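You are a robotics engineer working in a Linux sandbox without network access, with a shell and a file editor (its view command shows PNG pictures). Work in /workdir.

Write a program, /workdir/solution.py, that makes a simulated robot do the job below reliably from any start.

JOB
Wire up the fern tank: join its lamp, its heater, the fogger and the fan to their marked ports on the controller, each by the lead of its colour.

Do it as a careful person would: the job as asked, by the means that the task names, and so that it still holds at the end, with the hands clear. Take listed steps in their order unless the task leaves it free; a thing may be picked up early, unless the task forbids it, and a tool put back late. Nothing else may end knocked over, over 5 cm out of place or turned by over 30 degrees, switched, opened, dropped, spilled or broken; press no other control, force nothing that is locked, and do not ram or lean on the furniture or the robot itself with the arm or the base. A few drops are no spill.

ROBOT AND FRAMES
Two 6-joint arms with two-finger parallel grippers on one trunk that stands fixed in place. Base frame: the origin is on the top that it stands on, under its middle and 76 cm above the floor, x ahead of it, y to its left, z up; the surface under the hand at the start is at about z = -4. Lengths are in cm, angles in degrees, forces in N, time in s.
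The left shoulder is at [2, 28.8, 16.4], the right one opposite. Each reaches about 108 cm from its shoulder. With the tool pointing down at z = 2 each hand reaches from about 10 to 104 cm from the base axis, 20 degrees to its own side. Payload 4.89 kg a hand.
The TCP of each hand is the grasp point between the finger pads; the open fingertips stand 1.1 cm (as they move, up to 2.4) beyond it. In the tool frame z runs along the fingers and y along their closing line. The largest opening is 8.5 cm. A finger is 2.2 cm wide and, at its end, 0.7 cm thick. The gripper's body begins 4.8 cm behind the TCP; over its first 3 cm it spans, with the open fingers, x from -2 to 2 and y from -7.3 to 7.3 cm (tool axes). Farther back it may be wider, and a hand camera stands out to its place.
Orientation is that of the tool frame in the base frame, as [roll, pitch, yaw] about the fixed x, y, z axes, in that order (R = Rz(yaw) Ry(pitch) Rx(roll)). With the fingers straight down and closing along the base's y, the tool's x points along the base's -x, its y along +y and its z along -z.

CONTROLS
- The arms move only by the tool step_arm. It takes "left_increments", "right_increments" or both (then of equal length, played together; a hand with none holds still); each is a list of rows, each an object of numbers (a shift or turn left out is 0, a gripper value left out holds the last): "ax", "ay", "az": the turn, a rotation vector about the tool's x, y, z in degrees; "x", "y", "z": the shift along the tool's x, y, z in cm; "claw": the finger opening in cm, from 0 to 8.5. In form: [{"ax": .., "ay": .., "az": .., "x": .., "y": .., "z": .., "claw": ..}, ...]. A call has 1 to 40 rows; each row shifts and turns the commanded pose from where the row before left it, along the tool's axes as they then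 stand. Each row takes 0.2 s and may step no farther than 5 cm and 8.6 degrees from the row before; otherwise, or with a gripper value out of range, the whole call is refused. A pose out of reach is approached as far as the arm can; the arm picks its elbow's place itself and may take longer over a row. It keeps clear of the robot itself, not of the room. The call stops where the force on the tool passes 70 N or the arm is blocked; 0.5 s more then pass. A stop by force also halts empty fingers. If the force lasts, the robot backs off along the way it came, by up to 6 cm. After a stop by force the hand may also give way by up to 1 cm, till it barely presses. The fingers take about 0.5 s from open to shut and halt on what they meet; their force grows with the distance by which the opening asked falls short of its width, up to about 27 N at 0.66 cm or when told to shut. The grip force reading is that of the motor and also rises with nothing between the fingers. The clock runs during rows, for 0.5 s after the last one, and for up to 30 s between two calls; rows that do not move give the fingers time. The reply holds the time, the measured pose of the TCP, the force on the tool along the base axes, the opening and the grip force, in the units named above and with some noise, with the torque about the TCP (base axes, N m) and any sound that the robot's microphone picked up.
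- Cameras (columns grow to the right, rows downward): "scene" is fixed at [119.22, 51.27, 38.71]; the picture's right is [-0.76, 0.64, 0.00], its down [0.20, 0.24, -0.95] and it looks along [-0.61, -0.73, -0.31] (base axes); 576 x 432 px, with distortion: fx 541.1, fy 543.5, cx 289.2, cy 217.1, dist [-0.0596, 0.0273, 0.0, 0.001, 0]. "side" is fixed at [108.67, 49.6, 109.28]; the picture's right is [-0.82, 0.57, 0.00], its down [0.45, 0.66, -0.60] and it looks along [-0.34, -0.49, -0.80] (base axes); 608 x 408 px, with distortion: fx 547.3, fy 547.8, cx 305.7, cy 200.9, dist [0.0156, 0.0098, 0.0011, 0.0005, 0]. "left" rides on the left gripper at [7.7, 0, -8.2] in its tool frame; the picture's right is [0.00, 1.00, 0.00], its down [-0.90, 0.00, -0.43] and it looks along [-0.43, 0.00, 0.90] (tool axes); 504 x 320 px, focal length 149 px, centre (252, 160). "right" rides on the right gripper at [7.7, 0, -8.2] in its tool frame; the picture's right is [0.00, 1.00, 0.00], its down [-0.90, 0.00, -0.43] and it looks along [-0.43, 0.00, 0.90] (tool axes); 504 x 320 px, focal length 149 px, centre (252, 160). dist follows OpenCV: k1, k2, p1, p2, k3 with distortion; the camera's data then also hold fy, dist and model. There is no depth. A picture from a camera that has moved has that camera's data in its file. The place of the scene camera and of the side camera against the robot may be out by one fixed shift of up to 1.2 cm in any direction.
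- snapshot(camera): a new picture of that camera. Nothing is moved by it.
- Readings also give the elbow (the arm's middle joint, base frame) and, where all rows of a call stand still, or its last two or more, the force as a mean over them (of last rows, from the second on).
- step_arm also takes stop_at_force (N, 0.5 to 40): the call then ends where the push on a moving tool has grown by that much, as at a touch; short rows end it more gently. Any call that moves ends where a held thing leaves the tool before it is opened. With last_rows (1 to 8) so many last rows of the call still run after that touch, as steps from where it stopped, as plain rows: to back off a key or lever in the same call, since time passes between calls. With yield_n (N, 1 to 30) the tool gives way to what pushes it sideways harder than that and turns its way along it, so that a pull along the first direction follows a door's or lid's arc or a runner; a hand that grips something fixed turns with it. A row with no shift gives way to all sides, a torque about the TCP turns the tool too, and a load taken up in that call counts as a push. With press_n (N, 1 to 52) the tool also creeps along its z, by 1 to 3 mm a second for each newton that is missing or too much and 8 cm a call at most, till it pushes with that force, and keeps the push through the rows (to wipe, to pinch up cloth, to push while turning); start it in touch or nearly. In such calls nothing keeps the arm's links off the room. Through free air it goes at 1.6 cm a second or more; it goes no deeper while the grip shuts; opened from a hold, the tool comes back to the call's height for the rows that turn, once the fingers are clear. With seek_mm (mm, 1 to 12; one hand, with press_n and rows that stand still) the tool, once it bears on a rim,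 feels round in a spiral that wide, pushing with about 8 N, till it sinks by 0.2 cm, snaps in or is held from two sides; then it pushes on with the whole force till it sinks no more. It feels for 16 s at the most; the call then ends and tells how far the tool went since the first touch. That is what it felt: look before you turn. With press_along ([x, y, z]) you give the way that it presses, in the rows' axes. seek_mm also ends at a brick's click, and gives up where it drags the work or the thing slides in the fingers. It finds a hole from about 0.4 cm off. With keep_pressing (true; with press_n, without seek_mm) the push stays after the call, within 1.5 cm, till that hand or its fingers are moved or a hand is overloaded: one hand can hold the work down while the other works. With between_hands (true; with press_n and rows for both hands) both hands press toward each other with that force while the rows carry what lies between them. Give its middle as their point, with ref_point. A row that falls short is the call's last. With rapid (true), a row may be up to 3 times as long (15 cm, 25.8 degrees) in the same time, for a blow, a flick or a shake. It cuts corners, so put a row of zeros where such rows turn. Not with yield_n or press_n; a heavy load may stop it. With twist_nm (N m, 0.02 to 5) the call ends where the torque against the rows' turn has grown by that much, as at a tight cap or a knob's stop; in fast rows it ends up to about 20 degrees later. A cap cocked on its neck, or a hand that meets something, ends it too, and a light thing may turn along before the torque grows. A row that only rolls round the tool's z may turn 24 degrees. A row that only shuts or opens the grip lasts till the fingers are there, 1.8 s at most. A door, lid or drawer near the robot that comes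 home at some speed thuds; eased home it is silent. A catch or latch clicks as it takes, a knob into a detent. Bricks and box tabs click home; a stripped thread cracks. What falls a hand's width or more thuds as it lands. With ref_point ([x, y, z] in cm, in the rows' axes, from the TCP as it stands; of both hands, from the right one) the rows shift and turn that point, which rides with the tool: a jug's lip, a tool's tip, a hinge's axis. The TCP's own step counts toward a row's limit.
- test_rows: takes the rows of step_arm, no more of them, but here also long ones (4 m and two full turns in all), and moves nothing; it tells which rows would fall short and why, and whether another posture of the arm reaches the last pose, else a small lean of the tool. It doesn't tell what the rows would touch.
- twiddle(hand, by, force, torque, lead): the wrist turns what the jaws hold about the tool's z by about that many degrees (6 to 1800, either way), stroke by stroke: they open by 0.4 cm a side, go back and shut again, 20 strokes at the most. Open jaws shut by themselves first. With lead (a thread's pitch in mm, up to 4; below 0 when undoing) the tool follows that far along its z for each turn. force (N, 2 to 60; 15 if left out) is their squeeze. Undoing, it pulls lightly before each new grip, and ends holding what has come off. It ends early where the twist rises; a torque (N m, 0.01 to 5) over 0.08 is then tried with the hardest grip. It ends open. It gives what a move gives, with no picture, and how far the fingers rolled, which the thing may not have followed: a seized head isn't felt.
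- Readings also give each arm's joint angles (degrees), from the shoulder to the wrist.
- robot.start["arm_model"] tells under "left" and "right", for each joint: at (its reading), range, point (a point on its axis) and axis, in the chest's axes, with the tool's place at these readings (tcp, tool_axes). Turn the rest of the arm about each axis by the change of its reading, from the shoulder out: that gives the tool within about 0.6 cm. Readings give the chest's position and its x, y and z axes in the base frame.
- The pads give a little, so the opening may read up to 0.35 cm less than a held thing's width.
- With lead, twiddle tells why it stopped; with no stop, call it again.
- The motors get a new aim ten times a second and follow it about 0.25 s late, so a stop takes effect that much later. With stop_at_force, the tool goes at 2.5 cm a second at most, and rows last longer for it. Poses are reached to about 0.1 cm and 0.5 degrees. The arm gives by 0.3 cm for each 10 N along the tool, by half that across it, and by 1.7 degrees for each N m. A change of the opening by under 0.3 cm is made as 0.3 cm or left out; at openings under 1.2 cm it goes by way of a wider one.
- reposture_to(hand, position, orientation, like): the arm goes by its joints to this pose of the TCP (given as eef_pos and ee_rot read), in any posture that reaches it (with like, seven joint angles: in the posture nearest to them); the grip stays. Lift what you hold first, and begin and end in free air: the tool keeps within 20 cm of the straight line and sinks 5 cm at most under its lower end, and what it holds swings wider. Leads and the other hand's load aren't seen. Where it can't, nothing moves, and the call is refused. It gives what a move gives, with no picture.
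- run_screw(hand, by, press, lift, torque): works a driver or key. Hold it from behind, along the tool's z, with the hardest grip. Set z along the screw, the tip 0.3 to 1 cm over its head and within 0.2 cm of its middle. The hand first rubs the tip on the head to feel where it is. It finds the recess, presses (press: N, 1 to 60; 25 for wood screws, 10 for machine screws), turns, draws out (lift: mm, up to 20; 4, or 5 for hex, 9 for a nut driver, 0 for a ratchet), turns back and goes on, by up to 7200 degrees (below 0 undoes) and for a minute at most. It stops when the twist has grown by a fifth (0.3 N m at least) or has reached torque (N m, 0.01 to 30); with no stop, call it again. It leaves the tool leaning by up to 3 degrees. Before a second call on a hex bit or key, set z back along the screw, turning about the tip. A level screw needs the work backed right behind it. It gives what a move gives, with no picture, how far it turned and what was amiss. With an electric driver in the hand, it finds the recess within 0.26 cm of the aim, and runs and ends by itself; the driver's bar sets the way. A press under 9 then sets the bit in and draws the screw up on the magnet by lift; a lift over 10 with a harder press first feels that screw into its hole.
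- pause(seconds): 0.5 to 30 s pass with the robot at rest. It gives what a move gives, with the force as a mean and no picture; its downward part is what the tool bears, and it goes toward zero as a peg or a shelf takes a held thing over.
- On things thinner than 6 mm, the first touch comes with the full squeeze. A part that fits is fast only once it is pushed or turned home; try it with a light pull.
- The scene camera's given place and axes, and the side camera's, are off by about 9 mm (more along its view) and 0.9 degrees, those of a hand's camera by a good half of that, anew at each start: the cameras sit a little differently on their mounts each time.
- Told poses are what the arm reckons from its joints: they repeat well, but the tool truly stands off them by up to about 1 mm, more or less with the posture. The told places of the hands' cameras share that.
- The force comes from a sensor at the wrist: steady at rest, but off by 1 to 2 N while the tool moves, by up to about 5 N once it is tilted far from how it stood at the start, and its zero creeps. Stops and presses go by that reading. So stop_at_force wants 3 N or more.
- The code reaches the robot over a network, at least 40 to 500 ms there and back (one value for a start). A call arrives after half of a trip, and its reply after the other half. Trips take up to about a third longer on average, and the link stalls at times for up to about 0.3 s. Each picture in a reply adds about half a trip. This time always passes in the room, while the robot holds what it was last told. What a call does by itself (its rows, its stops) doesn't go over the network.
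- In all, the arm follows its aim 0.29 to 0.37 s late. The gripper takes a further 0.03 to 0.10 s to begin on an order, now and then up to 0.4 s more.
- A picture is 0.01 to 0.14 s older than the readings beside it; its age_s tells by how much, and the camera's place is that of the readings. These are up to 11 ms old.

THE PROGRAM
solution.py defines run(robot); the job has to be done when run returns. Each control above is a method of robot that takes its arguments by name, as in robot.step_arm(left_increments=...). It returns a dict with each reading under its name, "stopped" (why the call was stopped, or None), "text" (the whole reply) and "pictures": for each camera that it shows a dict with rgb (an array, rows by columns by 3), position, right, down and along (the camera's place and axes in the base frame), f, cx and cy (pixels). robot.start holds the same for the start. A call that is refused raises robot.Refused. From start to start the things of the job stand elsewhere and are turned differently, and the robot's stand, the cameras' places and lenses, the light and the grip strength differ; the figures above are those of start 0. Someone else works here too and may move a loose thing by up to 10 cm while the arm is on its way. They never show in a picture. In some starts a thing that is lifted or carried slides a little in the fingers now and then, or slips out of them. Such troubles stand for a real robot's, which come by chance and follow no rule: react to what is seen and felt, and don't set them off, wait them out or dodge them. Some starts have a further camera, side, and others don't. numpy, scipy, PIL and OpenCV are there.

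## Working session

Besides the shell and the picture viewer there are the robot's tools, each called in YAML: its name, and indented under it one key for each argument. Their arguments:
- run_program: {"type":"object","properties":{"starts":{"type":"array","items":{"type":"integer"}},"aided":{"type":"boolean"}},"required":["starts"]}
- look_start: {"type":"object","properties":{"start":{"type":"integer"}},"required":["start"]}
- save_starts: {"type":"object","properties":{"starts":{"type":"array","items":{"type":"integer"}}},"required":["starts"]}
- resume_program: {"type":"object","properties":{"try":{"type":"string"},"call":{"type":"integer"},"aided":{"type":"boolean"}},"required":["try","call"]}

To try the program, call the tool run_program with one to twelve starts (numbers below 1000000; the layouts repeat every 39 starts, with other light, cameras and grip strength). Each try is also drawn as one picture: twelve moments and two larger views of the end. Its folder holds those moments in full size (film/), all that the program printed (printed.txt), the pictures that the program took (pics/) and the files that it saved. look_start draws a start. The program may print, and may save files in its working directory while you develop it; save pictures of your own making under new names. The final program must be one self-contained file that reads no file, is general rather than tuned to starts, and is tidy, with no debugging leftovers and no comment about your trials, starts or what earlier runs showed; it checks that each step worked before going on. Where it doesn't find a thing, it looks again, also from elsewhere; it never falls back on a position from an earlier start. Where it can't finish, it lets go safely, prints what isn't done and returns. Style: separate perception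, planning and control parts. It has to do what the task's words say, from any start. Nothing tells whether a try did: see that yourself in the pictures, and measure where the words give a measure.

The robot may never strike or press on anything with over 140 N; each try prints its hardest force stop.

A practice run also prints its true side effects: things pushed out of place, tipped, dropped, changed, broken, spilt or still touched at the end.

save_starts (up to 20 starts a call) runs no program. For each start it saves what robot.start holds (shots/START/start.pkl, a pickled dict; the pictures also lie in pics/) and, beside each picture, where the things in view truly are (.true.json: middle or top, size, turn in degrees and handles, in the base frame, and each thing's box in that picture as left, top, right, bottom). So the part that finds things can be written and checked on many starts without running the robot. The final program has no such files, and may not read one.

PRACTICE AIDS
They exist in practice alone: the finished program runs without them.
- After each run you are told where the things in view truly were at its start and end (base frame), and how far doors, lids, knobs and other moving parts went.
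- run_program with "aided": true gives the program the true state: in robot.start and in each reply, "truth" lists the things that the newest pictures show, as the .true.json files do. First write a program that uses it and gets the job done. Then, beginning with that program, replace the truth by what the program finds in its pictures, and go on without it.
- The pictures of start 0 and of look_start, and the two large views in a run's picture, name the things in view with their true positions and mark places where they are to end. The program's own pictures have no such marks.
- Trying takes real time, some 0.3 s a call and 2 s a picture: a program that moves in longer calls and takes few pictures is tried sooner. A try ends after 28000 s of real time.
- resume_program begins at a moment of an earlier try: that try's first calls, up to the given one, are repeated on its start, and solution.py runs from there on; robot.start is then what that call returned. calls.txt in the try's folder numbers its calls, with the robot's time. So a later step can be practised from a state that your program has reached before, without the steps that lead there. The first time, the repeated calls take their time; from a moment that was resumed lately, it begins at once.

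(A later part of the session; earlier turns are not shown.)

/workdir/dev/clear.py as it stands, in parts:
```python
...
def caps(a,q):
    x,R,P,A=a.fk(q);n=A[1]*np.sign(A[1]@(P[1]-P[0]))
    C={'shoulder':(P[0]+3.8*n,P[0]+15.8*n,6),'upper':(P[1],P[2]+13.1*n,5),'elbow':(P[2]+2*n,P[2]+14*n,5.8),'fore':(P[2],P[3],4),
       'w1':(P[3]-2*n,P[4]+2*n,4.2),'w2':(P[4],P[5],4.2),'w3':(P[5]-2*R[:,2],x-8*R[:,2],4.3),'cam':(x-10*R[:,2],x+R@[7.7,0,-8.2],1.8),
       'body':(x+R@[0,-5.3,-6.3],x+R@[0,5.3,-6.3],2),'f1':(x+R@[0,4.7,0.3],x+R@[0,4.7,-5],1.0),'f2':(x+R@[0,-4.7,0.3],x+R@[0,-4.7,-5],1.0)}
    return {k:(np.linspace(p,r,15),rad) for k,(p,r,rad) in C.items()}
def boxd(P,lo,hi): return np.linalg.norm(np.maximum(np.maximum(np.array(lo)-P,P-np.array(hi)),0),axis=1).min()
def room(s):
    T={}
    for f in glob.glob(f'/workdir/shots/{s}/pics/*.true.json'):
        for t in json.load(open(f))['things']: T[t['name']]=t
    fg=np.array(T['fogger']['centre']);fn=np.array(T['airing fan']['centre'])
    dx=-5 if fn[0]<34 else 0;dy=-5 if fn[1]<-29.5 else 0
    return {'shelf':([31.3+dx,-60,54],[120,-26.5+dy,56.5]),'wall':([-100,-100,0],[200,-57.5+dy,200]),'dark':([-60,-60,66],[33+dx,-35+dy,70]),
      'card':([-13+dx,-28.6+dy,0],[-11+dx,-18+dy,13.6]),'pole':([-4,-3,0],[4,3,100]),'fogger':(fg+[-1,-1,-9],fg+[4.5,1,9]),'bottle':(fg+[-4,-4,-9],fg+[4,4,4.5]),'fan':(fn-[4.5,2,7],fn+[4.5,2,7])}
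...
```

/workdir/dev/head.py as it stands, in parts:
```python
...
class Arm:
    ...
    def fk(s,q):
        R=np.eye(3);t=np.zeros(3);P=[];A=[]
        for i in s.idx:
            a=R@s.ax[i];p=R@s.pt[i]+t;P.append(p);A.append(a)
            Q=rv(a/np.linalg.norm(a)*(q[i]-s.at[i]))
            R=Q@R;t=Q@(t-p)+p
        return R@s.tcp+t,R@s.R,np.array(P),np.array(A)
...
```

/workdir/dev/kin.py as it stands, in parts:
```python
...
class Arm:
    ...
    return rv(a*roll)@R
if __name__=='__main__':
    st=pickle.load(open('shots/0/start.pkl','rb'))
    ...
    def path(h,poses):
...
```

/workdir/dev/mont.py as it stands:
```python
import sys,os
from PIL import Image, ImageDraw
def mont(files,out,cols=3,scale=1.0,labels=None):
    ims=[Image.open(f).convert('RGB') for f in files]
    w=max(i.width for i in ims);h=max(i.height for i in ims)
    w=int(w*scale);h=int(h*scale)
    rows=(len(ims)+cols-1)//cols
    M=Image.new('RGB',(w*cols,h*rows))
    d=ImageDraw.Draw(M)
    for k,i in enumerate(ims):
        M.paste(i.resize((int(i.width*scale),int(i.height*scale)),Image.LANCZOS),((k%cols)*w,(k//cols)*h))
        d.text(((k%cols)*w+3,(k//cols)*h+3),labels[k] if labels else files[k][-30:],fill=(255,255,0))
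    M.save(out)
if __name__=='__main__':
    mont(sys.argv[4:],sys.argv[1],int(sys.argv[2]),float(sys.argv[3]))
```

View /workdir/dev/m1.png

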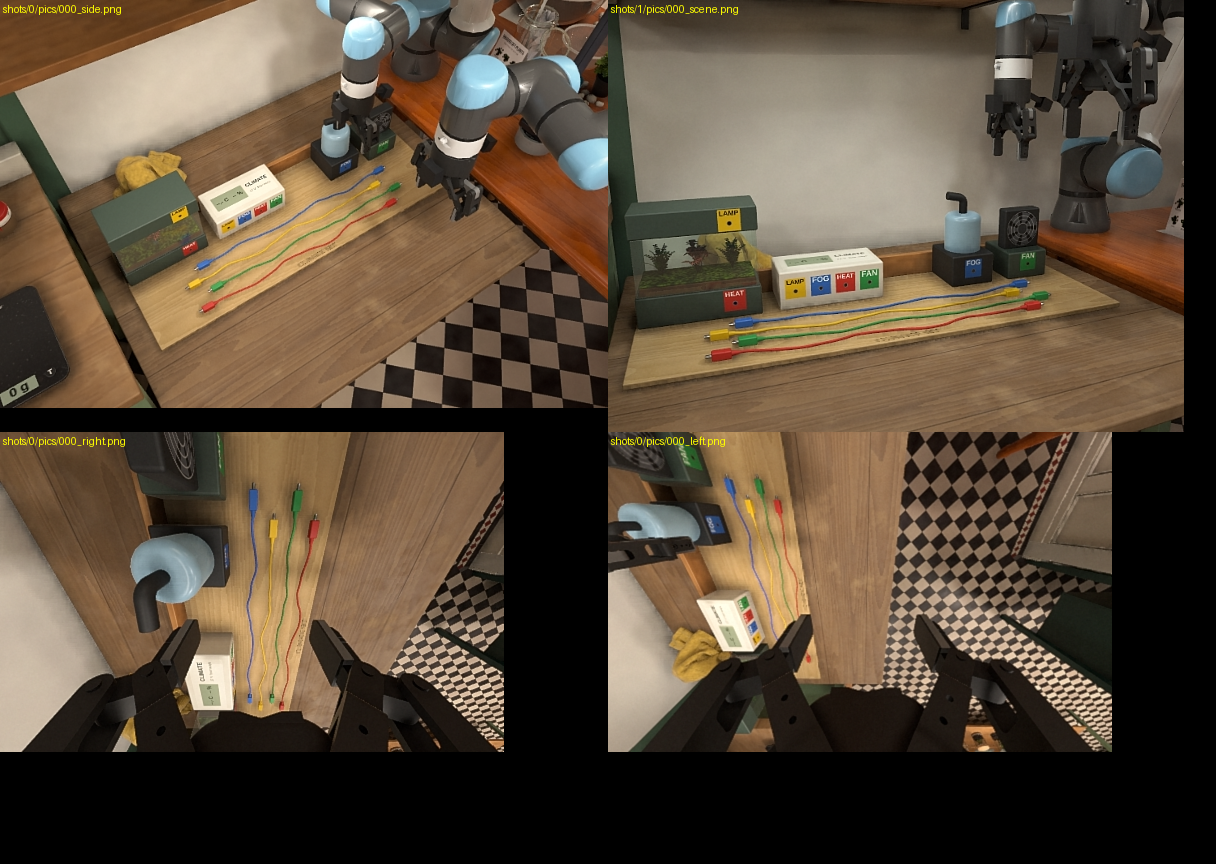

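```bash
cd /workdir; for s in 1 15 26 2; do echo == $s; cut -c1-330 runs/009_start$s/printed.txt | head -20; done; python - <<'E'
import pickle,glob,json,numpy as np
np.set_printoptions(precision=1,suppress=True,linewidth=170)
for s in list(range(39))+[47]:
    try: st=pickle.load(open(f'shots/{s}/start.pkl','rb'))
    except: continue
    T={}
    for f in glob.glob(f'shots/{s}/pics/*.true.json'):
        for t in json.load(open(f))['things']: T[t['name']]=t
    print(s,np.array(st['right_joint angles']),np.array(st['right_eef_pos']),np.array(st['left_eef_pos']),T['climate set board']['centre'][:2],T['climate set board']['yaw'],'side' in st or 'side' in st.get('pictures',{}))
print(st.keys())
E
```

```text
== 1
left [48. 55. 28.] err [0.  0.  0.1] [-0.3 -0.  -0. ] None t 2.9 F [0.3, -0.1, 0.4] w 8.51 q [-35.0, -9.2, 0.0, 108.1]
go [ -3.7 -25.9   0.  133.1 142.2  70.   -3.7] [-3.5, -25.4, 0.0, 131.8, 127.7, 77.2, -3.6] ['the right wrist leant on something, up to 61 N', 'stopped in row 34 (right hand): the arm was blocked (hand on something outside); the commanded pose is now the measured one']
[-3.5, -25.4, 0.0, 131.8, 127.7, 77.2, -3.6]
left [40. 20. 30.] err [0. 0. 0.] [ 0.2 -0.   0.1] None t 12.8 F [-0.3, 0.2, 0.3] w 8.51 q [13.7, -14.7, 0.0, 109.5]
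t: 12.8
left_eef_pos: [40.05, 20.01, 30.03]
left_ee_rot: [179.8, 0.0, -179.9]
left_contact_force: [-0.3, 0.2, 0.3]
left_torque: [-0.04, -0.03, -0.02]
left_width: 8.51
left_finger_force: 0.1
left_joint angles: [13.7, -14.7, 0.0, 109.5, 94.8, 90.2, 13.7]
left_elbow: [-4.6, 43.91, 57.51]
right_eef_pos: [44.33, -25.58, 25.35]
right_ee_rot: [168.6, 21.9, -179.8]
right_contact_force: [-0.6, 0.2, -0.6]
right_torque: [-0.01, -0.07, -0.02]
right_width: 8.51
right_finger_force: 0.0
right_joint angles: [-3.5, -25.4, 0.0, 131.8, 127.6, 77.3, -3.6]
== 15
left [48. 55. 28.] err [-0.  0.  0.] [-0.2  0.1 -0. ] None t 3.2 F [0.1, -0.7, 0.2] w 8.51 q [-35.1, -9.3, 0.0, 108.3]
go [ -3.5 -25.8   0.  133.  142.2  70.   -3.6] [-3.4, -25.5, 0.0, 131.9, 130.4, 75.9, -3.5] ['the right wrist leant on something, up to 59 N', 'stopped in row 37 (right hand): the arm was blocked (hand on something outside); the commanded pose is now the measured one']
[-3.4, -25.5, 0.0, 131.9, 130.4, 75.9, -3.5]
left [40. 20. 30.] err [-0.  0.  0.] [ 0.2  0.  -0. ] None t 14.1 F [-0.3, -0.8, 0.0] w 8.51 q [13.7, -14.8, 0.0, 109.6]
t: 14.1
left_eef_pos: [39.96, 20.02, 30.0]
left_ee_rot: [179.8, 0.0, 180.0]
left_contact_force: [-0.3, -0.8, 0.0]
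left_torque: [0.1, -0.05, -0.01]
left_width: 8.51
left_finger_force: 0.0
left_joint angles: [13.7, -14.8, 0.0, 109.6, 94.8, 90.2, 13.7]
left_elbow: [-4.68, 43.91, 57.49]
right_eef_pos: [45.05, -24.97, 26.32]
right_ee_rot: [167.4, 24.8, -179.6]
right_contact_force: [0.1, 1.0, -0.1]
right_torque: [-0.12, 0.01, -0.09]
right_width: 8.51
right_finger_force: 0.1
right_joint angles: [-3.4, -25.5, 0.0, 131.9, 130.4, 75.9, -3.5]
== 26
left [48. 55. 28.] err [ 0.  -0.1  0.1] [-0.1  0.1 -0.1] None t 3.6 F [0.6, -0.5, -0.2] w 8.53 q [-34.9, -9.3, 0.0, 108.2]
go [  5.6 -36.3   0.  134.4 133.1  70.    5.5] [6.0, -35.8, 0.0, 133.2, 120.8, 76.5, 5.9] ['the right wrist leant on something, up to 57 N', 'stopped in row 36 (right hand): the arm was blocked (hand on something outside); the commanded pose is now the measured one']
[6.0, -35.8, 0.0, 133.2, 120.8, 76.5, 5.9]
left [40. 20. 30.] err [-0.1  0.  -0.1] [ 0.2  0.1 -0.1] None t 14.9 F [0.9, -0.9, -0.2] w 8.53 q [13.8, -14.9, 0.0, 109.7]
t: 14.9
left_eef_pos: [39.92, 20.01, 29.94]
left_ee_rot: [179.8, 0.1, 179.9]
left_contact_force: [0.9, -0.9, -0.2]
left_torque: [0.11, 0.13, 0.0]
left_width: 8.53
left_finger_force: 0.0
left_joint angles: [13.8, -14.9, 0.0, 109.7, 94.9, 90.2, 13.7]
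left_elbow: [-4.81, 43.89, 57.5]
right_eef_pos: [36.4, -19.68, 28.19]
right_ee_rot: [164.1, 22.0, 179.8]
right_contact_force: [0.4, 0.6, -0.5]
right_torque: [-0.05, 0.01, -0.04]
right_width: 8.53
right_finger_force: 0.1
right_joint angles: [6.0, -35.8, 0.0, 133.2, 120.9, 76.5, 5.9]
== 2
left [48. 55. 28.] err [ 0.   0.1 -0.1] [-0.2 -0.  -0. ] None t 2.9 F [0.4, -0.3, 0.0] w 8.52 q [-35.2, -9.2, 0.0, 108.2]
[22.0, 55.1, 0.0, 47.9, 103.2, 90.0, 21.7]
left [40. 20. 30.] err [-0.   0.  -0.1] [ 0.1  0.  -0. ] None t 83.8 F [0.2, 0.4, 0.5] w 8.52 q [13.6, -14.8, 0.0, 109.7]
left [35. 10. 25.] err [0.1 0.  0.1] [ 0.1  0.1 -0.2] None t 86.8 F [-0.3, 0.7, -0.6] w 8.52 q [18.2, -17.5, 0.0, 122.7]
left [35. 10. 25.] err [ 0.  -0.  -0.1] [-0.1  0.2  0.2] None t 89.5 F [0.5, 2.2, 0.3] w 8.52 q [15.2, 6.6, 0.0, 98.6]
[]
0 [ 14.4   5.1   0.  111.8 116.9  90.   14.3] [ 49.9 -16.9  16.8] [54.5 13.4 30.1] [67.7, -18.3] 180.0 True
1 [ -3.7 -26.    0.  129.1 103.1  90.   -3.7] [ 36.4 -30.5  21.5] [54.2 14.4 29.5] [69.4, -19.5] 178.0 True
2 [  0.5   0.8   0.  116.5 117.   90.1   0.5] [ 51.2 -28.3  16.6] [54.4 13.7 30.4] [68.7, -18.7] -179.0 True
3 [-21.  -27.2   0.  136.9 109.6  90.  -21. ] [ 36.4 -39.3  16.8] [55.9  3.9 25.2] [62.9, -18.9] -179.0 True
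4 [  0.4   0.9   0.  116.5 117.   90.2   0.5] [ 51.2 -28.4  16.6] [55.2  9.6 28.9] [67.8, -18.8] 180.0 True
5 [  0.5   0.7   0.  116.4 117.1  90.    0.5] [ 51.3 -28.2  16.8] [55.8  6.4 33.1] [68.4, -17.3] 178.0 True
6 [ -4.9 -27.3   0.  129.8 102.5  90.   -4.9] [ 35.9 -31.1  21.5] [55.9  4.6 32.7] [69.0, -19.1] 179.0 True
7 [  0.5   0.8   0.  116.5 117.   90.1   0.5] [ 51.2 -28.3  16.7] [54.4 13.4 27. ] [68.9, -18.9] -179.0 True
9 [  0.4   0.9   0.  116.5 116.9  90.1   0.5] [ 51.1 -28.3  16.5] [55.9  4.7 25.9] [68.9, -18.1] -180.0 True
10 [  0.5   0.9   0.  116.5 117.   90.1   0.5] [ 51.2 -28.3  16.6] [47.3  4.1 30. ] [67.9, -18.2] 177.0 True
11 [  9.5 -30.6   0.  131.3 100.7  90.    9.5] [ 30.3 -24.3  21.5] [64.2  8.5 25. ] [68.3, -18.3] 177.0 True
12 [-17.6 -22.2   0.  127.  104.9  90.  -17.7] [ 40.5 -38.9  21.5] [56.1 -0.5 31.8] [63.2, -23.9] -179.0 True
13 [  0.  -22.1   0.  127.  104.9  90.   -0.1] [ 37.9 -28.6  21.5] [55.4  8.8 29.6] [62.9, -22.6] 179.0 True
14 [  0.4   0.9   0.  116.6 116.9  90.2   0.5] [ 51.1 -28.3  16.5] [62.5  7.5 25.7] [69.5, -18.4] 179.0 True
15 [ -3.6 -25.9   0.  129.  103.2  90.   -3.6] [ 36.5 -30.5  21.5] [54.9 11.5 28.8] [63.3, -18.3] 177.0 TrueTraceback (most recent call last):
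  File "<stdin>", line 9, in <module>
KeyError: 'climate set board'
```

```bash
cd /workdir; python - <<'E'
import sys;sys.path.insert(0,'dev')
from clear import *
for s,q in((1,[-3.5,-25.4,0,131.8,127.7,77.2,-3.6]),(15,[-3.4,-25.5,0,131.9,130.4,75.9,-3.5]),(26,[6,-35.8,0,133.2,120.8,76.5,5.9])):
    st=pickle.load(open(f'shots/{s}/start.pkl','rb'))
    a=Arm(st['arm_model']['right'],np.array(st['chest position']))
    x,R,P,A=a.fk(np.array(q));print(s,x,P.ravel())
    print('   start',a.fk(a.at)[2].ravel())
    B=room(s)
    for nm,(P,r) in caps(a,np.array(q)).items():
        for b,(lo,hi) in B.items():
            d=boxd(P,lo,hi)-r
            if d<4: print('  ',nm,b,round(d,1))
print(st['arm_model']['right'])
print(st.keys())
E
python dev/mont.py dev/m1.png 2 1.0 runs/009_start1/film/*11* runs/009_start15/film/*11* runs/009_start26/film/*11* runs/009_start2/film/*05*; ls runs/009_start1/film
```

```text
1 [ 44.3 -25.6  25.4] [  6.  -42.   16.4   6.8 -28.2  16.4 -12.2 -40.2  54.8  25.4 -42.5  43.7  26.1 -29.8  43.7  39.1 -28.4  38.3]
   start [  6.  -42.   16.4   6.9 -28.2  16.4 -12.5 -40.1  54.6  25.6 -42.6  45.7  26.4 -29.9  45.7  36.4 -30.5  35.7]
15 [ 45.1 -25.   26.3] [  6.  -42.   16.4   6.8 -28.2  16.4 -12.2 -40.2  54.8  25.3 -42.5  43.7  26.1 -29.8  43.7  39.3 -28.1  38.9]
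   start [  6.  -42.   16.4   6.9 -28.2  16.4 -12.5 -40.2  54.6  25.6 -42.5  45.7  26.4 -29.9  45.7  36.4 -30.5  35.7]
26 [ 36.4 -19.7  28.2] [  6.  -42.   16.4   4.5 -28.3  16.4 -18.8 -43.9  50.9  19.9 -39.9  45.8  18.5 -27.2  45.8  31.3 -23.5  40.9]
   start [  6.  -42.   16.4   4.7 -28.3  16.4 -19.1 -43.8  50.7  19.8 -40.   47.8  18.6 -27.3  47.8  28.5 -26.4  37.8]
{'at': [5.57, -36.26, 0.0, 130.43, 94.2, 89.99, 5.55], 'range': [[-170.0, 170.0], [-95.0, 112.0], [0.0, 0.0], [2.0, 164.0], [-66.0, 273.0], [-170.0, 170.0], [-175.0, 175.0]], 'point': [[6.0, -42.0, 0.0], [4.66, -28.27, 0.0], [4.66, -28.27, 0.0], [-19.08, -43.74, 34.28], [19.83, -39.95, 31.42], [18.6, -27.31, 31.42], [28.55, -26.34, 21.42]], 'axis': [[0.0, 0.0, 1.0], [-0.097, 0.9953, 0.0], [0.0, 0.0, 0.0], [-0.097, 0.9953, 0.0], [0.097, -0.9953, 0.0], [-0.9953, -0.097, -0.0005], [0.0005, 0.0001, -1.0]], 'slides': [False, False, False, False, False, False, False], 'tcp': [28.56, -26.34, 7.22], 'tool_axes': [[-1.0, -0.0003, -0.0005], [-0.0003, 1.0, 0.0001], [0.0005, 0.0001, -1.0]]}
dict_keys(['stopped', 'text', 't', 'left_eef_pos', 'left_ee_rot', 'left_contact_force', 'left_torque', 'left_width', 'left_finger_force', 'left_joint angles', 'left_elbow', 'right_eef_pos', 'right_ee_rot', 'right_contact_force', 'right_torque', 'right_width', 'right_finger_force', 'right_joint angles', 'right_elbow', 'chest position', 'chest axes', 'pictures', 'arm_model'])
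00_0s.png
01_0s.png
02_0s.png
03_10s.png
04_10s.png
05_10s.png
06_10s.png
07_10s.png
08_10s.png
09_13s.png
10_13s.png
11_13s.png
```

```bash
cd /workdir; python - <<'E'
import sys;sys.path.insert(0,'dev')
from clear import *
for s,q in((1,[-3.5,-25.4,0,131.8,127.7,77.2,-3.6]),(15,[-3.4,-25.5,0,131.9,130.4,75.9,-3.5]),(26,[6,-35.8,0,133.2,120.8,76.5,5.9])):
    st=pickle.load(open(f'shots/{s}/start.pkl','rb'))
    a=Arm(st['arm_model']['right'],np.array(st['chest position']))
    for qq in (a.at,np.array(q)):
        x,R,P,A=a.fk(qq);W=P[5]-10*R[:,2];d=(W-P[4])/10
        print(s,'W',W,'back end',W-2*R[:,2],'w2 end',W+d)
E
for r in runs/007* runs/008*; do echo == $r; grep -B1 -A0 -h "leant" $r/printed.txt | cut -c1-300; done
```

```text
1 W [ 36.4 -30.5  45.7] back end [ 36.4 -30.5  47.7] w2 end [ 37.3 -30.6  45.7]
1 W [ 35.4 -30.4  47.3] back end [ 34.7 -30.8  49.2] w2 end [ 36.4 -30.4  47.7]
15 W [ 36.4 -30.5  45.7] back end [ 36.4 -30.5  47.7] w2 end [ 37.4 -30.5  45.7]
15 W [ 35.2 -30.3  47.8] back end [ 34.4 -30.8  49.5] w2 end [ 36.1 -30.4  48.2]
26 W [ 28.5 -26.4  47.8] back end [ 28.5 -26.4  49.8] w2 end [ 29.5 -26.3  47.8]
26 W [ 27.7 -26.3  49.8] back end [ 26.9 -26.8  51.6] w2 end [ 28.6 -26.2  50.2]
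== runs/007_start11
stops so far: 1
stopped (right hand): the arm was blocked (forearm on something outside); the commanded pose is now the measured one ['the right forearm leant on something, up to 281 N']
== runs/007_start2
stops so far: 1
stopped (right hand): the arm was blocked (forearm on something outside); the commanded pose is now the measured one ['the right forearm leant on something, up to 619 N']
== runs/007_start3
stops so far: 1
stopped (right hand): the arm was blocked (forearm on something outside); the commanded pose is now the measured one ['the right forearm leant on something, up to 90 N']
== runs/008_start0
to 30 []
30 -4.0 [ 29.9  -4.2   0.  147.8 198.   59.8   0.1] [  3.  -42.9  58.8] ['the right forearm leant on something, up to 22 N']
back ['the right forearm leant on something, up to 26 N']
to 20 []
20 -5.0 [ 19.4  -2.5   0.  146.9 198.4  59.7  -0.4] [  4.  -42.   58.9] ['the right forearm leant on something, up to 81 N', 'stopped in row 5 (right hand): the arm was blocked (forearm on something outside); the commanded pose is now the measured one']
--
to 10 []
10 -5.0 [ 10.   -4.9   0.  148.  197.9  60.   -0.2] [  2.3 -41.9  58.8] ['the right forearm leant on something, up to 25 N']
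back ['the right forearm leant on something, up to 25 N']
to 0 []
0 -6.0 [  0.3  -2.8   0.  146.7 198.6  60.1   0.2] [  3.9 -41.3  58.9] ['the right forearm leant on something, up to 81 N', 'stopped in row 4 (right hand): the arm was blocked (forearm on something outside); the commanded pose is now the measured one']
--
to -10 []
-10 -7.0 [-10.1  -6.8   0.  148.  196.   59.8  -0.2] [  1.2 -40.4  58.6] ['the right forearm leant on something, up to 31 N']
back ['the right forearm leant on something, up to 35 N']
to -18 []
-18 -9.0 [-16.7  -5.2   0.  147.  197.   61.3   0.9] [  2.5 -40.2  58.7] ['the right forearm leant on something, up to 82 N', 'stopped in row 4 (right hand): the arm was blocked (forearm on something outside); the commanded pose is now the measured one']
== runs/008_start11
to 10 []
10 -23.0 [ 10.1 -23.2   0.  147.9 179.6  60.2  -0.1] [-10.6 -44.2  55.5] ['the right forearm leant on something, up to 5 N']
back ['the right forearm leant on something, up to 6 N']
to 0 []
0 -20.0 [ -0.1 -20.2   0.  148.3 184.2  60.1   0.6] [ -8.7 -41.3  56.3] ['the right forearm leant on something, up to 74 N', 'stopped in row 5 (right hand): the arm was blocked (forearm on something outside); the commanded pose is now the measured one']
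back ['the right forearm leant on something, up to 23 N']
to -10 []
-10 -17.0 [ -9.9 -18.1   0.  147.9 184.7  60.3   0.1] [ -6.9 -39.   56.8] ['the right forearm leant on something, up to 77 N', 'stopped in row 2 (right hand): the arm was blocked (forearm on something outside); the commanded pose is now the measured one']
--
to -18 []
-18 -15.0 [-18.4 -15.9   0.  148.  187.5  59.4  -0.4] [ -4.8 -37.7  57.3] ['the right forearm leant on something, up to 73 N', 'stopped in row 3 (right hand): the arm was blocked (forearm on something outside); the commanded pose is now the measured one']
back ['the right forearm leant on something, up to 5 N']
```

View /workdir/dev/m1.png

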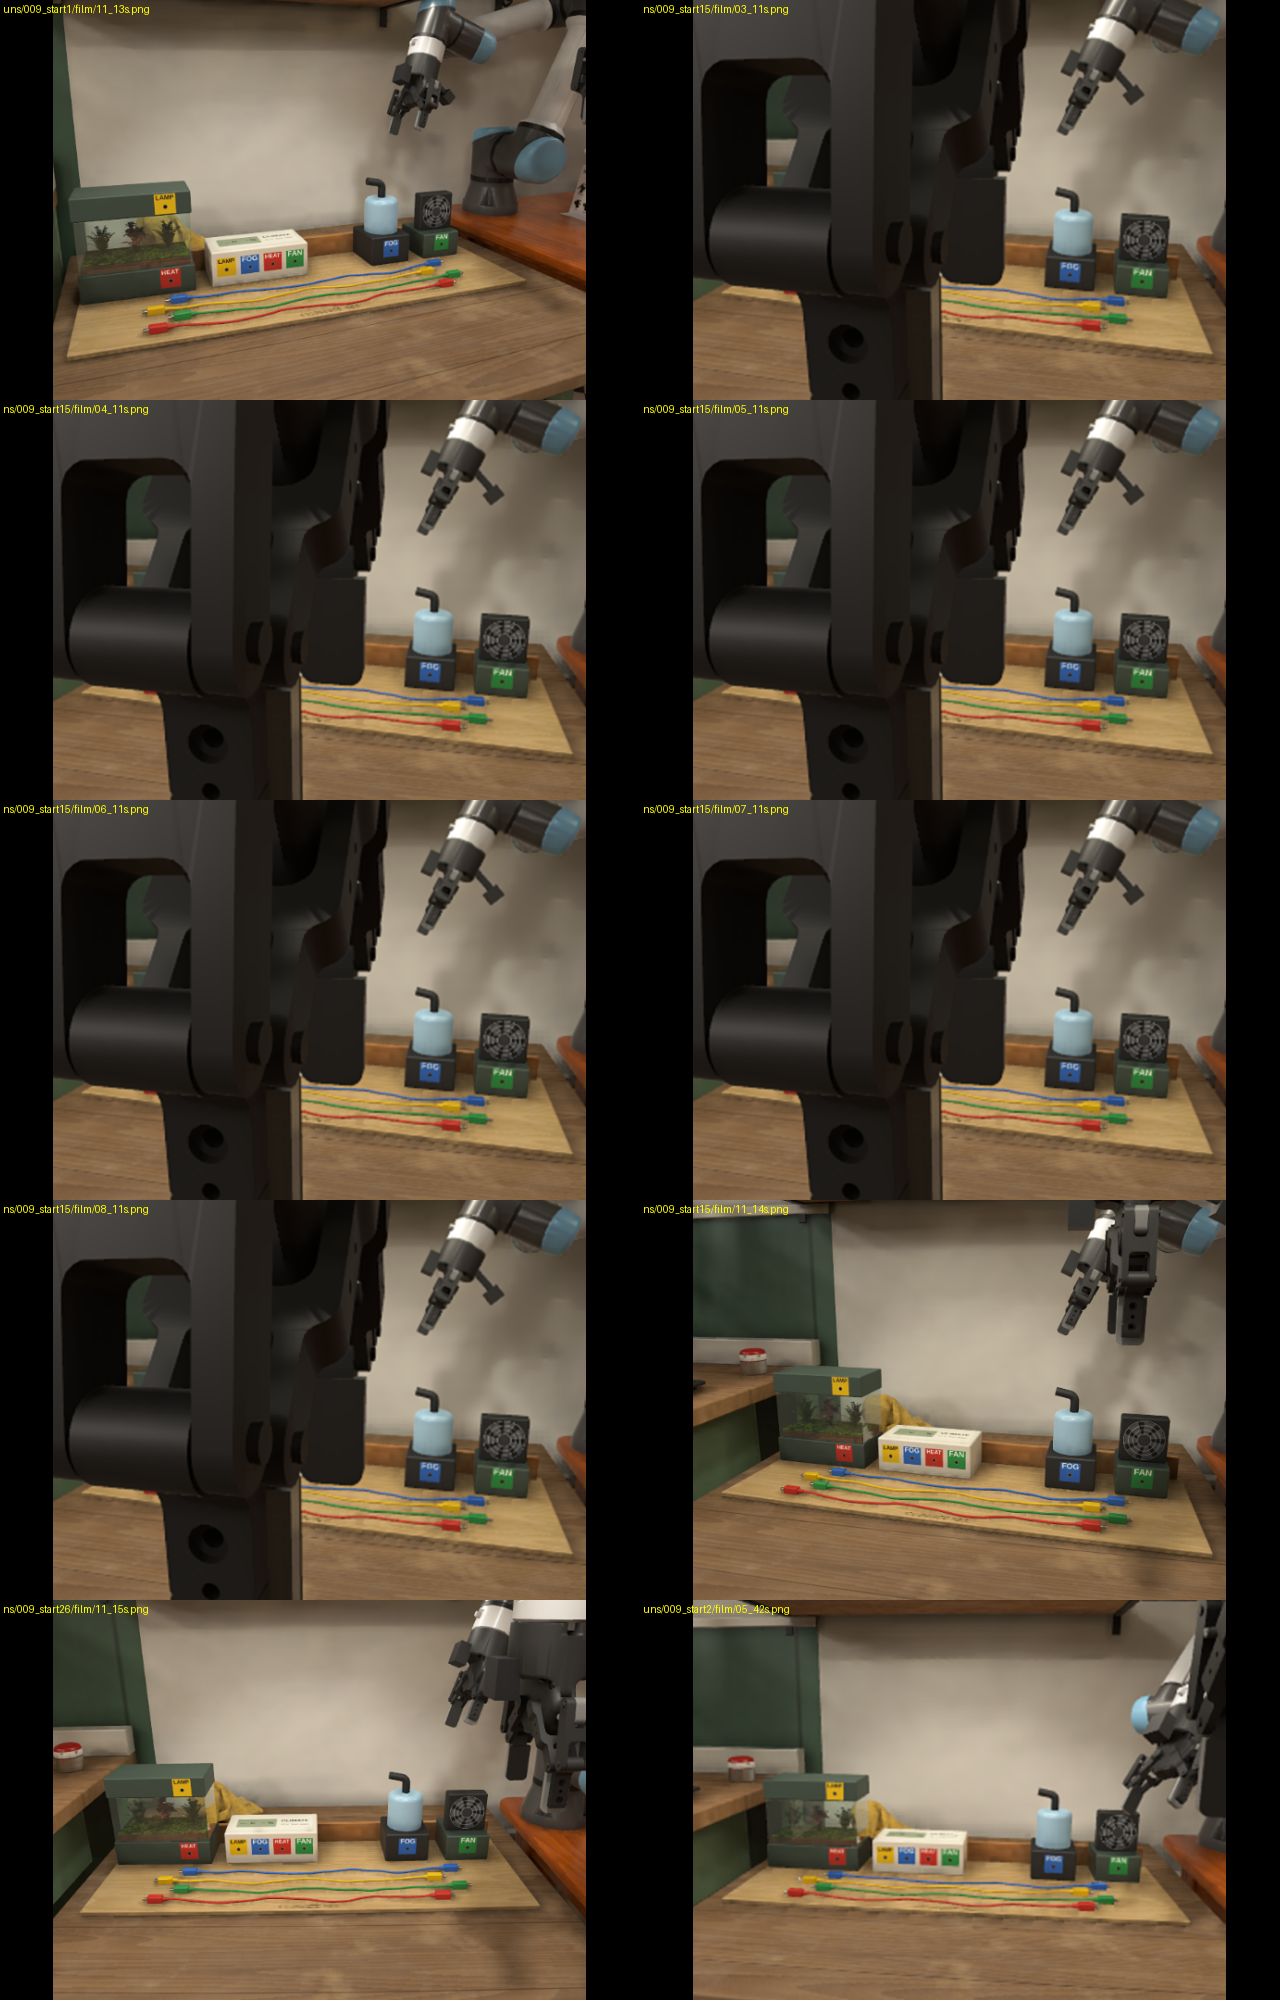

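```bash
cd /workdir; cat > dev/model.py <<'E'
import sys,pickle,json,glob,numpy as np
sys.path.insert(0,'/workdir/dev')
from kin import *
np.set_printoptions(precision=1,suppress=True,linewidth=170)
def rot(ax,deg):
    t=np.radians(deg);c,s=np.cos(t),np.sin(t);R=np.zeros(t.shape+(3,3));i,j,k=ax,(ax+1)%3,(ax+2)%3
    R[...,i,i]=1;R[...,j,j]=c;R[...,k,k]=c;R[...,j,k]=-s;R[...,k,j]=s;return R
def frames(Q,by=-42):
    # Q: N x 6 (q1,q2,q4,q5,q6,q7)
    R1=rot(2,Q[:,0]);O=np.array([6,by,16.4]);n=R1[:,:,1]
    R2=R1@rot(1,Q[:,1]);S=O+13.8*n;E=O+0.7*n+42.5*R2[:,:,2]
    R3=R2@rot(1,Q[:,2]);W1=E+39.2*R3[:,:,2];W2=W1+12.7*n
    R4=R1@rot(1,Q[:,1]+Q[:,2]-Q[:,3]);u=R4[:,:,0];W=W2+10*u
    R5=R4@rot(0,-(Q[:,4]-90))@rot(2,-Q[:,5])@np.diag([-1,1,-1.])
    return dict(O=np.tile(O,(len(Q),1)),n=n,S=S,E=E,W1=W1,W2=W2,W=W,u=u,R=R5,X=W+24.2*R5[:,:,2],up=R2[:,:,2])
def caps(Q,by=-42,w=4.7):
    F=frames(Q,by);n=F['n'];R=F['R'];X=F['X'];T=lambda *v:X+R@np.array(v,float)
    C={'base':(F['O']+[0,0,2],F['O']-[0,0,12],6.2),'shoulder':(F['O']+3.8*n,F['O']+15.8*n,6),'upper':(F['S'],F['S']+40*F['up'],5),'elbow':(F['E']+2*n,F['E']+14*n,5.5),
     'fore':(F['E'],F['W1'],3.8),'w1':(F['W1']-2*n,F['W1']+12*n,4),'w2':(F['W2']-F['u'],F['W']+F['u'],4),'w3':(T(0,0,-26.2),T(0,0,-9),4.2),
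     'cam':(T(3,0,-11),T(7.7,0,-8.7),2.0),'box':(T(-4.5,0,-11.5),T(-4.5,0,-9),2.2),'body':(T(0,-w-.6,-6.3),T(0,w+.6,-6.3),2),'f1':(T(0,w,0.3),T(0,w,-5),1.1),'f2':(T(0,-w,0.3),T(0,-w,-5),1.1)}
    k=np.linspace(0,1,12)[None,:,None]
    return {nm:(a[:,None]*(1-k)+b[:,None]*k,r) for nm,(a,b,r) in C.items()}
def boxd(P,lo,hi):
    d=np.maximum(np.array(lo)-P,P-np.array(hi))
    return (np.linalg.norm(np.maximum(d,0),axis=-1)+np.minimum(d.max(-1),0)).min(-1)
def room(dx,dy,fan=None):
    o=np.array([dx,dy,0.]);B={'shelf':([31.3,-70,53.2],[130,-25.4,57]),'wall':([-100,-100,-20],[200,-57,200]),'dark':([-60,-70,67],[33,-35,71]),
      'bracket':([-5.5,-70,56],[-3.5,-40.3,70]),'card':([-13,-28.6,0],[-11,-18,13.6]),'table':([-50,-100,-20],[120,100,-2]),'top':([-50,-100,-20],[22,100,0]),
      'fogger':([45,-32,-3],[54.5,-21,15]),'fan':([30.5,-32,-3],[42,-21,10.8]),'tank':([88,-34,-3],[112,-20,16])}
    B={k:(lo+o,hi+o) for k,(lo,hi) in B.items()}
    B['mast']=(np.array([-5,-5,0]),np.array([5,5,100]))
    return B
SELF=[(a,b) for a in ('w2','w3','cam','box','body','f1','f2') for b in ('base','shoulder','upper')]+[(a,'fore') for a in ('cam','box','body','f1','f2')]+[('w1','base'),('w1','shoulder'),('w1','upper')]
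def clear(Q,B,by=-42,w=4.7):
    C=caps(Q,by,w);D={}
    for nm,(P,r) in C.items():
        if nm=='base': continue
        for b,(lo,hi) in B.items():
            if nm=='shoulder' and b not in('card','wall'): continue
            D[nm,b]=boxd(P,lo,hi)-r
    for a,b in SELF:
        D[a,b]=np.linalg.norm(C[a][0][:,::2,None]-C[b][0][:,None],axis=-1).min((1,2))-C[a][1]-C[b][1]
    return D
six=lambda q:np.array(q)[[0,1,3,4,5,6]]
def path(W,n=14): 
    W=np.array(W,float);k=np.linspace(0,1,n)[:,None];return np.vstack([a+(b-a)*k for a,b in zip(W,W[1:])])
def report(Q,B,lim=4,n=14,**kw):
    D=clear(Q,B,**kw);return {a+'/'+b:(round(float(d.min()),1),round(float(d.argmin()/n),1)) for (a,b),d in sorted(D.items(),key=lambda t:t[1].min()) if d.min()<lim}
if __name__=='__main__':
    st=pickle.load(open('/workdir/shots/0/start.pkl','rb'));a=Arm(st['arm_model']['right'],np.array(st['chest position']))
    q=np.array([20,30,0,70,130,60,25.]);x,R,P,A=a.fk(q);F=frames(six(q)[None]);print(x,F['X'],np.abs(R-F['R'][0]).max())
    for o,q in (((0,0),[-3.5,-25.4,131.8,127.7,77.2,-3.6]),((-5,0),[-3.4,-25.5,131.9,130.4,75.9,-3.5]),((-5,-5),[6,-35.8,133.2,120.8,76.5,5.9]),
       ((0,0),[29.9,-4.2,147.8,198,59.8,0]),((0,0),[10,-4.9,148,198,60,0]),((0,0),[-10.1,-6.8,148,196,60,0]),((0,0),[10.1,-23.2,148,179.6,60,0]),((0,0),[0,-20.2,148,184,60,0]),((0,0),[-9.9,-18.1,148,184.7,60,0]),((0,0),[-18.4,-15.9,148,187.5,60,0]),((0,0),[-26,-11,148,192,60,0])):
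        print(q,report(np.array([q]),room(*o),3))
    for o,q in (((0,0),[14.4,5.1,111.8,116.9,90,14]),((0,0),[0.5,.8,116.5,117,90,0]),((0,0),[-3.7,-26,129.1,103.1,90,-3.7]),((0,0),[9.5,-30.6,131.3,100.7,90,9.5]),((-5,0),[-21,-27.2,136.9,109.6,90,-21]),((-5,0),[-3.6,-25.9,129,103,90,-3.6]),((-5,-5),[-17.6,-22.2,127,105,90,-17.6]),((-5,-5),[0,-22.1,127,105,90,0]),((-5,-5),[5.6,-36.3,130.4,94.2,90,5.6])):
        print('start',q,report(np.array([q]),room(*o),3))
E
python dev/model.py; python - <<'E'
import pickle,glob,json,numpy as np
np.set_printoptions(precision=1,suppress=True,linewidth=170)
for s in list(range(16,39))+[47]:
    try: st=pickle.load(open(f'shots/{s}/start.pkl','rb'))
    except: continue
    T={}
    for f in glob.glob(f'shots/{s}/pics/*.true.json'):
        for t in json.load(open(f))['things']: T[t['name']]=t
    print(s,np.array(st['right_joint angles'])[[0,1,3]],np.array(st['left_eef_pos']),T['airing fan']['centre'][:2],T['airing fan']['yaw'],list(st['pictures']))
E
```

```text
[71.5  9.  33.3] [[71.5  9.  33.2]] 0.00015422424706665327
[-3.5, -25.4, 131.8, 127.7, 77.2, -3.6] {'fore/bracket': (-0.6, 0.0), 'w3/shelf': (-0.2, 0.0), 'elbow/bracket': (1.5, 0.0), 'w2/shelf': (1.5, 0.0)}
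[-3.4, -25.5, 131.9, 130.4, 75.9, -3.5] {'elbow/bracket': (-2.6, 0.0), 'fore/bracket': (-1.7, 0.0), 'w3/shelf': (-0.5, 0.0), 'w2/shelf': (1.0, 0.0)}
[6, -35.8, 133.2, 120.8, 76.5, 5.9] {'w3/shelf': (-0.2, 0.0), 'w2/shelf': (1.2, 0.0), 'fore/bracket': (2.7, 0.0)}
[29.9, -4.2, 147.8, 198, 59.8, 0] {'elbow/bracket': (-1.2, 0.0), 'fore/bracket': (2.7, 0.0), 'elbow/dark': (2.7, 0.0)}
[10, -4.9, 148, 198, 60, 0] {'elbow/bracket': (-0.0, 0.0), 'fore/bracket': (2.0, 0.0), 'elbow/dark': (2.8, 0.0)}
[-10.1, -6.8, 148, 196, 60, 0] {'elbow/bracket': (-0.2, 0.0), 'fore/bracket': (0.9, 0.0), 'elbow/dark': (2.9, 0.0)}
[10.1, -23.2, 148, 179.6, 60, 0] {'fore/bracket': (-0.4, 0.0), 'elbow/bracket': (-0.0, 0.0)}
[0, -20.2, 148, 184, 60, 0] {'elbow/bracket': (-2.2, 0.0), 'fore/bracket': (-1.9, 0.0)}
[-9.9, -18.1, 148, 184.7, 60, 0] {'fore/bracket': (-2.1, 0.0), 'elbow/bracket': (-2.1, 0.0)}
[-18.4, -15.9, 148, 187.5, 60, 0] {'fore/bracket': (-1.4, 0.0), 'elbow/bracket': (-1.0, 0.0)}
[-26, -11, 148, 192, 60, 0] {'fore/bracket': (-0.3, 0.0), 'elbow/bracket': (-0.0, 0.0), 'w1/wall': (1.7, 0.0)}
start [14.4, 5.1, 111.8, 116.9, 90, 14] {'f2/fogger': (0.4, 0.0), 'fore/shelf': (1.5, 0.0), 'elbow/dark': (2.8, 0.0)}
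start [0.5, 0.8, 116.5, 117, 90, 0] {'f1/fogger': (0.3, 0.0), 'f2/fogger': (0.5, 0.0), 'fore/shelf': (2.5, 0.0), 'elbow/dark': (2.6, 0.0)}
start [-3.7, -26, 129.1, 103.1, 90, -3.7] {'fore/bracket': (-0.8, 0.0), 'w3/shelf': (1.3, 0.0), 'elbow/bracket': (1.9, 0.0)}
start [9.5, -30.6, 131.3, 100.7, 90, 9.5] {'fore/bracket': (1.2, 0.0), 'w3/shelf': (1.5, 0.0)}
start [-21, -27.2, 136.9, 109.6, 90, -21] {'fore/bracket': (1.8, 0.0), 'elbow/bracket': (2.5, 0.0)}
start [-3.6, -25.9, 129, 103, 90, -3.6] {'elbow/bracket': (-2.3, 0.0), 'fore/bracket': (-1.6, 0.0), 'w3/shelf': (1.3, 0.0)}
start [-17.6, -22.2, 127, 105, 90, -17.6] {'w3/shelf': (1.2, 0.0)}
start [0, -22.1, 127, 105, 90, 0] {'fore/bracket': (0.2, 0.0), 'elbow/bracket': (0.5, 0.0), 'w3/shelf': (1.6, 0.0)}
start [5.6, -36.3, 130.4, 94.2, 90, 5.6] {'w3/shelf': (1.1, 0.0), 'w2/shelf': (2.6, 0.0), 'fore/bracket': (2.7, 0.0)}
16 [  9.8 -30.1 131.2] [54.4 13.7 28.9] [36.5, -27.0] 179.0 ['scene', 'right', 'left', 'side']
17 [  0.4   0.9 116.5] [55.9  5.  29.5] [36.1, -25.7] 178.0 ['scene', 'right', 'left', 'side']
18 [  0.5   0.8 116.4] [54.6 12.7 28.7] [36.5, -28.2] -179.0 ['scene', 'right', 'left', 'side']
19 [-21.  -27.3 136.9] [60.5 15.8 26.5] [32.7, -25.2] 178.0 ['scene', 'right', 'left', 'side']
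21 [  0.4   1.  116.5] [55.3  9.7 30.9] [36.0, -26.1] 179.0 ['scene', 'right', 'left', 'side']
22 [  0.5   0.8 116.4] [63.6  8.9 25. ] [35.8, -24.9] 177.0 ['scene', 'right', 'left', 'side']
23 [  0.5   0.8 116.4] [55.6  7.5 33.6] [36.7, -24.4] 177.0 ['scene', 'right', 'left', 'side']
24 [  0.5   0.8 116.4] [55.3  9.7 30.8] [35.4, -25.5] 179.0 ['scene', 'right', 'left', 'side']
25 [  0.5   0.6 116.5] [55.5  8.1 31.6] [36.9, -24.2] 176.0 ['scene', 'right', 'left', 'side']
26 [  5.6 -36.3 130.4] [64.1  9.4 25.4] [30.7, -31.9] -180.0 ['scene', 'right', 'left', 'side']
27 [-15.1 -20.  125.7] [55.8  6.4 34. ] [30.4, -25.1] 177.0 ['scene', 'right', 'left', 'side']
28 [-21.  -27.3 136.9] [64.5  5.9 25. ] [31.4, -24.4] 177.0 ['scene', 'right', 'left', 'side']
29 [-21.  -27.3 136.9] [55.8  5.8 32.1] [32.2, -24.6] 178.0 ['scene', 'right', 'left', 'side']
30 [  0.4   0.8 116.4] [55.1 10.4 33.2] [35.0, -27.2] -180.0 ['scene', 'right', 'left', 'side']
31 [  9.9 -30.  131. ] [63.3 14.4 25.4] [35.0, -27.2] -180.0 ['scene', 'right', 'left', 'side']
32 [  0.5   0.8 116.4] [54.3 14.  28.9] [35.0, -27.2] -180.0 ['scene', 'right', 'left', 'side']
33 [  0.5   0.8 116.5] [55.6  7.6 34. ] [35.0, -27.2] -180.0 ['scene', 'right', 'left', 'side']
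34 [  0.5   0.8 116.5] [55.9  4.8 27.1] [35.0, -27.2] -180.0 ['scene', 'right', 'left', 'side']
35 [ -5.2 -27.5 129.9] [55.5  8.8 32.2] [35.0, -27.2] -180.0 ['scene', 'right', 'left', 'side']
36 [ -5.2 -27.5 129.9] [55.6  7.1 33.2] [35.0, -27.2] -180.0 ['scene', 'right', 'left', 'side']
37 [  0.5   0.8 116.5] [64.1  8.9 27.8] [35.0, -27.2] -180.0 ['scene', 'right', 'left', 'side']
38 [  0.5   0.8 116.5] [64.3  7.9 25.2] [35.0, -27.2] -180.0 ['scene', 'right', 'left', 'side']
47 [ -3.7 -26.1 129.1] [55.3  9.4 24.6] [35.4, -25.3] 177.0 ['scene', 'right', 'left', 'side']
```

```bash
cd /workdir; grep -h "^-\?[0-9]* -\?[0-9]" runs/008_start0/printed.txt runs/008_start11/printed.txt | cut -c1-130; cat > dev/fitb.py <<'E'
import sys;sys.path.insert(0,'/workdir/dev')
from model import *
from scipy.optimize import least_squares
hit=[[29.9,-4.2,147.8,198,59.8,0],[10,-4.9,148,198,60,0],[-10.1,-6.8,148,196,60,0],[10.1,-23.2,148,179.6,60,0],[0,-20.2,148.3,184,60,0],[-9.9,-18.1,148,184.7,60,0],[-18.4,-15.9,148,187.5,60,0]]
free=[((0,0),[-26,q2,148,192,60,0]) for q2 in range(-20,0,2)]+[((0,0),[-3.7,-26,129.1,103.1,90,-3.7]),((0,0),[-3.5,-25.4,131.8,127.7,77.2,-3.6]),((0,0),[9.5,-30.6,131.3,100.7,90,9.5]),((-5,0),[-21,-27.2,136.9,109.6,90,-21]),((-5,0),[-3.6,-25.9,129,103,90,-3.6]),((-5,0),[-15.1,-20,125.7,105,90,-15]),((-5,-5),[-17.6,-22.2,127,105,90,-17.6]),((-5,-5),[0,-22.1,127,105,90,0]),((-5,-5),[5.6,-36.3,130.4,94.2,90,5.6])]
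def dist(q,p,o=(0,0)):
    x0,x1,y0,a=p;C=caps(np.array([q],float));a=np.radians(a);r=[]
    for k in('elbow','fore','upper'):
        P=C[k][0][0]-[*o,0];dx=np.maximum(np.maximum(x0-P[:,0],P[:,0]-x1),0);dn=np.maximum((P[:,1]-y0)*np.cos(a)-(P[:,2]-60)*np.sin(a),0)
        r.append(np.hypot(dx,dn).min()-C[k][1])
    return min(r)
for w in (0,1):
  for a0 in (10,45,70):
    f=lambda p:np.r_[[dist(q,p) for q in hit],[(w if o!=(0,0) else 1)*min(0,dist(q,p,o)) for o,q in free]]
    s=least_squares(f,[-5,-3.5,-41,a0]);print(w,s.x,np.round(s.fun[:7],2),np.array([dist(q,s.x,o) for o,q in free]))
E
python dev/fitb.py
```

```text
30 -4.0 [ 29.9  -4.2   0.  147.8 198.   59.8   0.1] [  3.  -42.9  58.8] ['the right forearm leant on something, up to 22 N']
20 -5.0 [ 19.4  -2.5   0.  146.9 198.4  59.7  -0.4] [  4.  -42.   58.9] ['the right forearm leant on something, up to 81 N', 'stop
10 -5.0 [ 10.   -4.9   0.  148.  197.9  60.   -0.2] [  2.3 -41.9  58.8] ['the right forearm leant on something, up to 25 N']
0 -6.0 [  0.3  -2.8   0.  146.7 198.6  60.1   0.2] [  3.9 -41.3  58.9] ['the right forearm leant on something, up to 81 N', 'stopp
-10 -7.0 [-10.1  -6.8   0.  148.  196.   59.8  -0.2] [  1.2 -40.4  58.6] ['the right forearm leant on something, up to 31 N']
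-18 -9.0 [-16.7  -5.2   0.  147.  197.   61.3   0.9] [  2.5 -40.2  58.7] ['the right forearm leant on something, up to 82 N', 'sto
-26 -29.0 [-26.  -28.9   0.  148.3 174.7  60.    0.4] [-12.1 -32.4  53.6] []
10 -23.0 [ 10.1 -23.2   0.  147.9 179.6  60.2  -0.1] [-10.6 -44.2  55.5] ['the right forearm leant on something, up to 5 N']
0 -20.0 [ -0.1 -20.2   0.  148.3 184.2  60.1   0.6] [ -8.7 -41.3  56.3] ['the right forearm leant on something, up to 74 N', 'stop
-10 -17.0 [ -9.9 -18.1   0.  147.9 184.7  60.3   0.1] [ -6.9 -39.   56.8] ['the right forearm leant on something, up to 77 N', 'st
-18 -15.0 [-18.4 -15.9   0.  148.  187.5  59.4  -0.4] [ -4.8 -37.7  57.3] ['the right forearm leant on something, up to 73 N', 'st
-26 4.0 [-25.9   4.1   0.  148.  207.4  60.2   0.7] [  9.  -42.7  58.8] []
0 [ -2.3  -3.8 -40.3  34. ] [-0.8  0.3  0.3 -0.3 -0.   0.4  0.1] [3.1 2.  1.  0.4 0.3 0.6 1.2 2.1 3.2 4.3 0.5 0.8 0.1 4.2 0.  0.6 5.8 2.3 4.1]
0 [ -4.3  -3.6 -40.9  40. ] [-0.7  0.3  0.3 -0.   0.  -0.   0.2] [2.9 2.  1.2 0.7 0.5 0.7 1.3 2.1 3.1 4.2 1.2 1.2 0.3 4.8 0.6 1.  5.9 2.3 5.1]
0 [ -8.5  -3.1 -44.2  67.4] [-0.8  0.3  0.3  0.  -0.2  0.2  0.3] [2.1 1.4 0.8 0.3 0.2 0.4 1.  1.8 2.8 4.  2.8 2.5 4.1 4.3 1.8 1.2 4.  2.2 7.4]
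1 [ -2.3  -3.8 -40.3  34.1] [-0.8  0.3  0.3 -0.3  0.   0.4  0.1] [3.1 2.  1.  0.4 0.3 0.6 1.2 2.1 3.2 4.3 0.5 0.8 0.1 4.2 0.  0.6 5.8 2.3 4.1]
1 [ -4.3  -3.6 -40.9  40. ] [-0.7  0.3  0.3 -0.   0.  -0.   0.2] [2.9 2.  1.2 0.7 0.5 0.7 1.3 2.1 3.1 4.2 1.2 1.2 0.3 4.8 0.6 1.  5.9 2.3 5.1]
1 [ -8.5  -3.1 -44.2  67.4] [-0.8  0.3  0.3  0.  -0.2  0.2  0.3] [2.1 1.4 0.8 0.3 0.2 0.4 1.  1.8 2.8 4.  2.8 2.5 4.1 4.3 1.8 1.2 4.  2.2 7.4]
```

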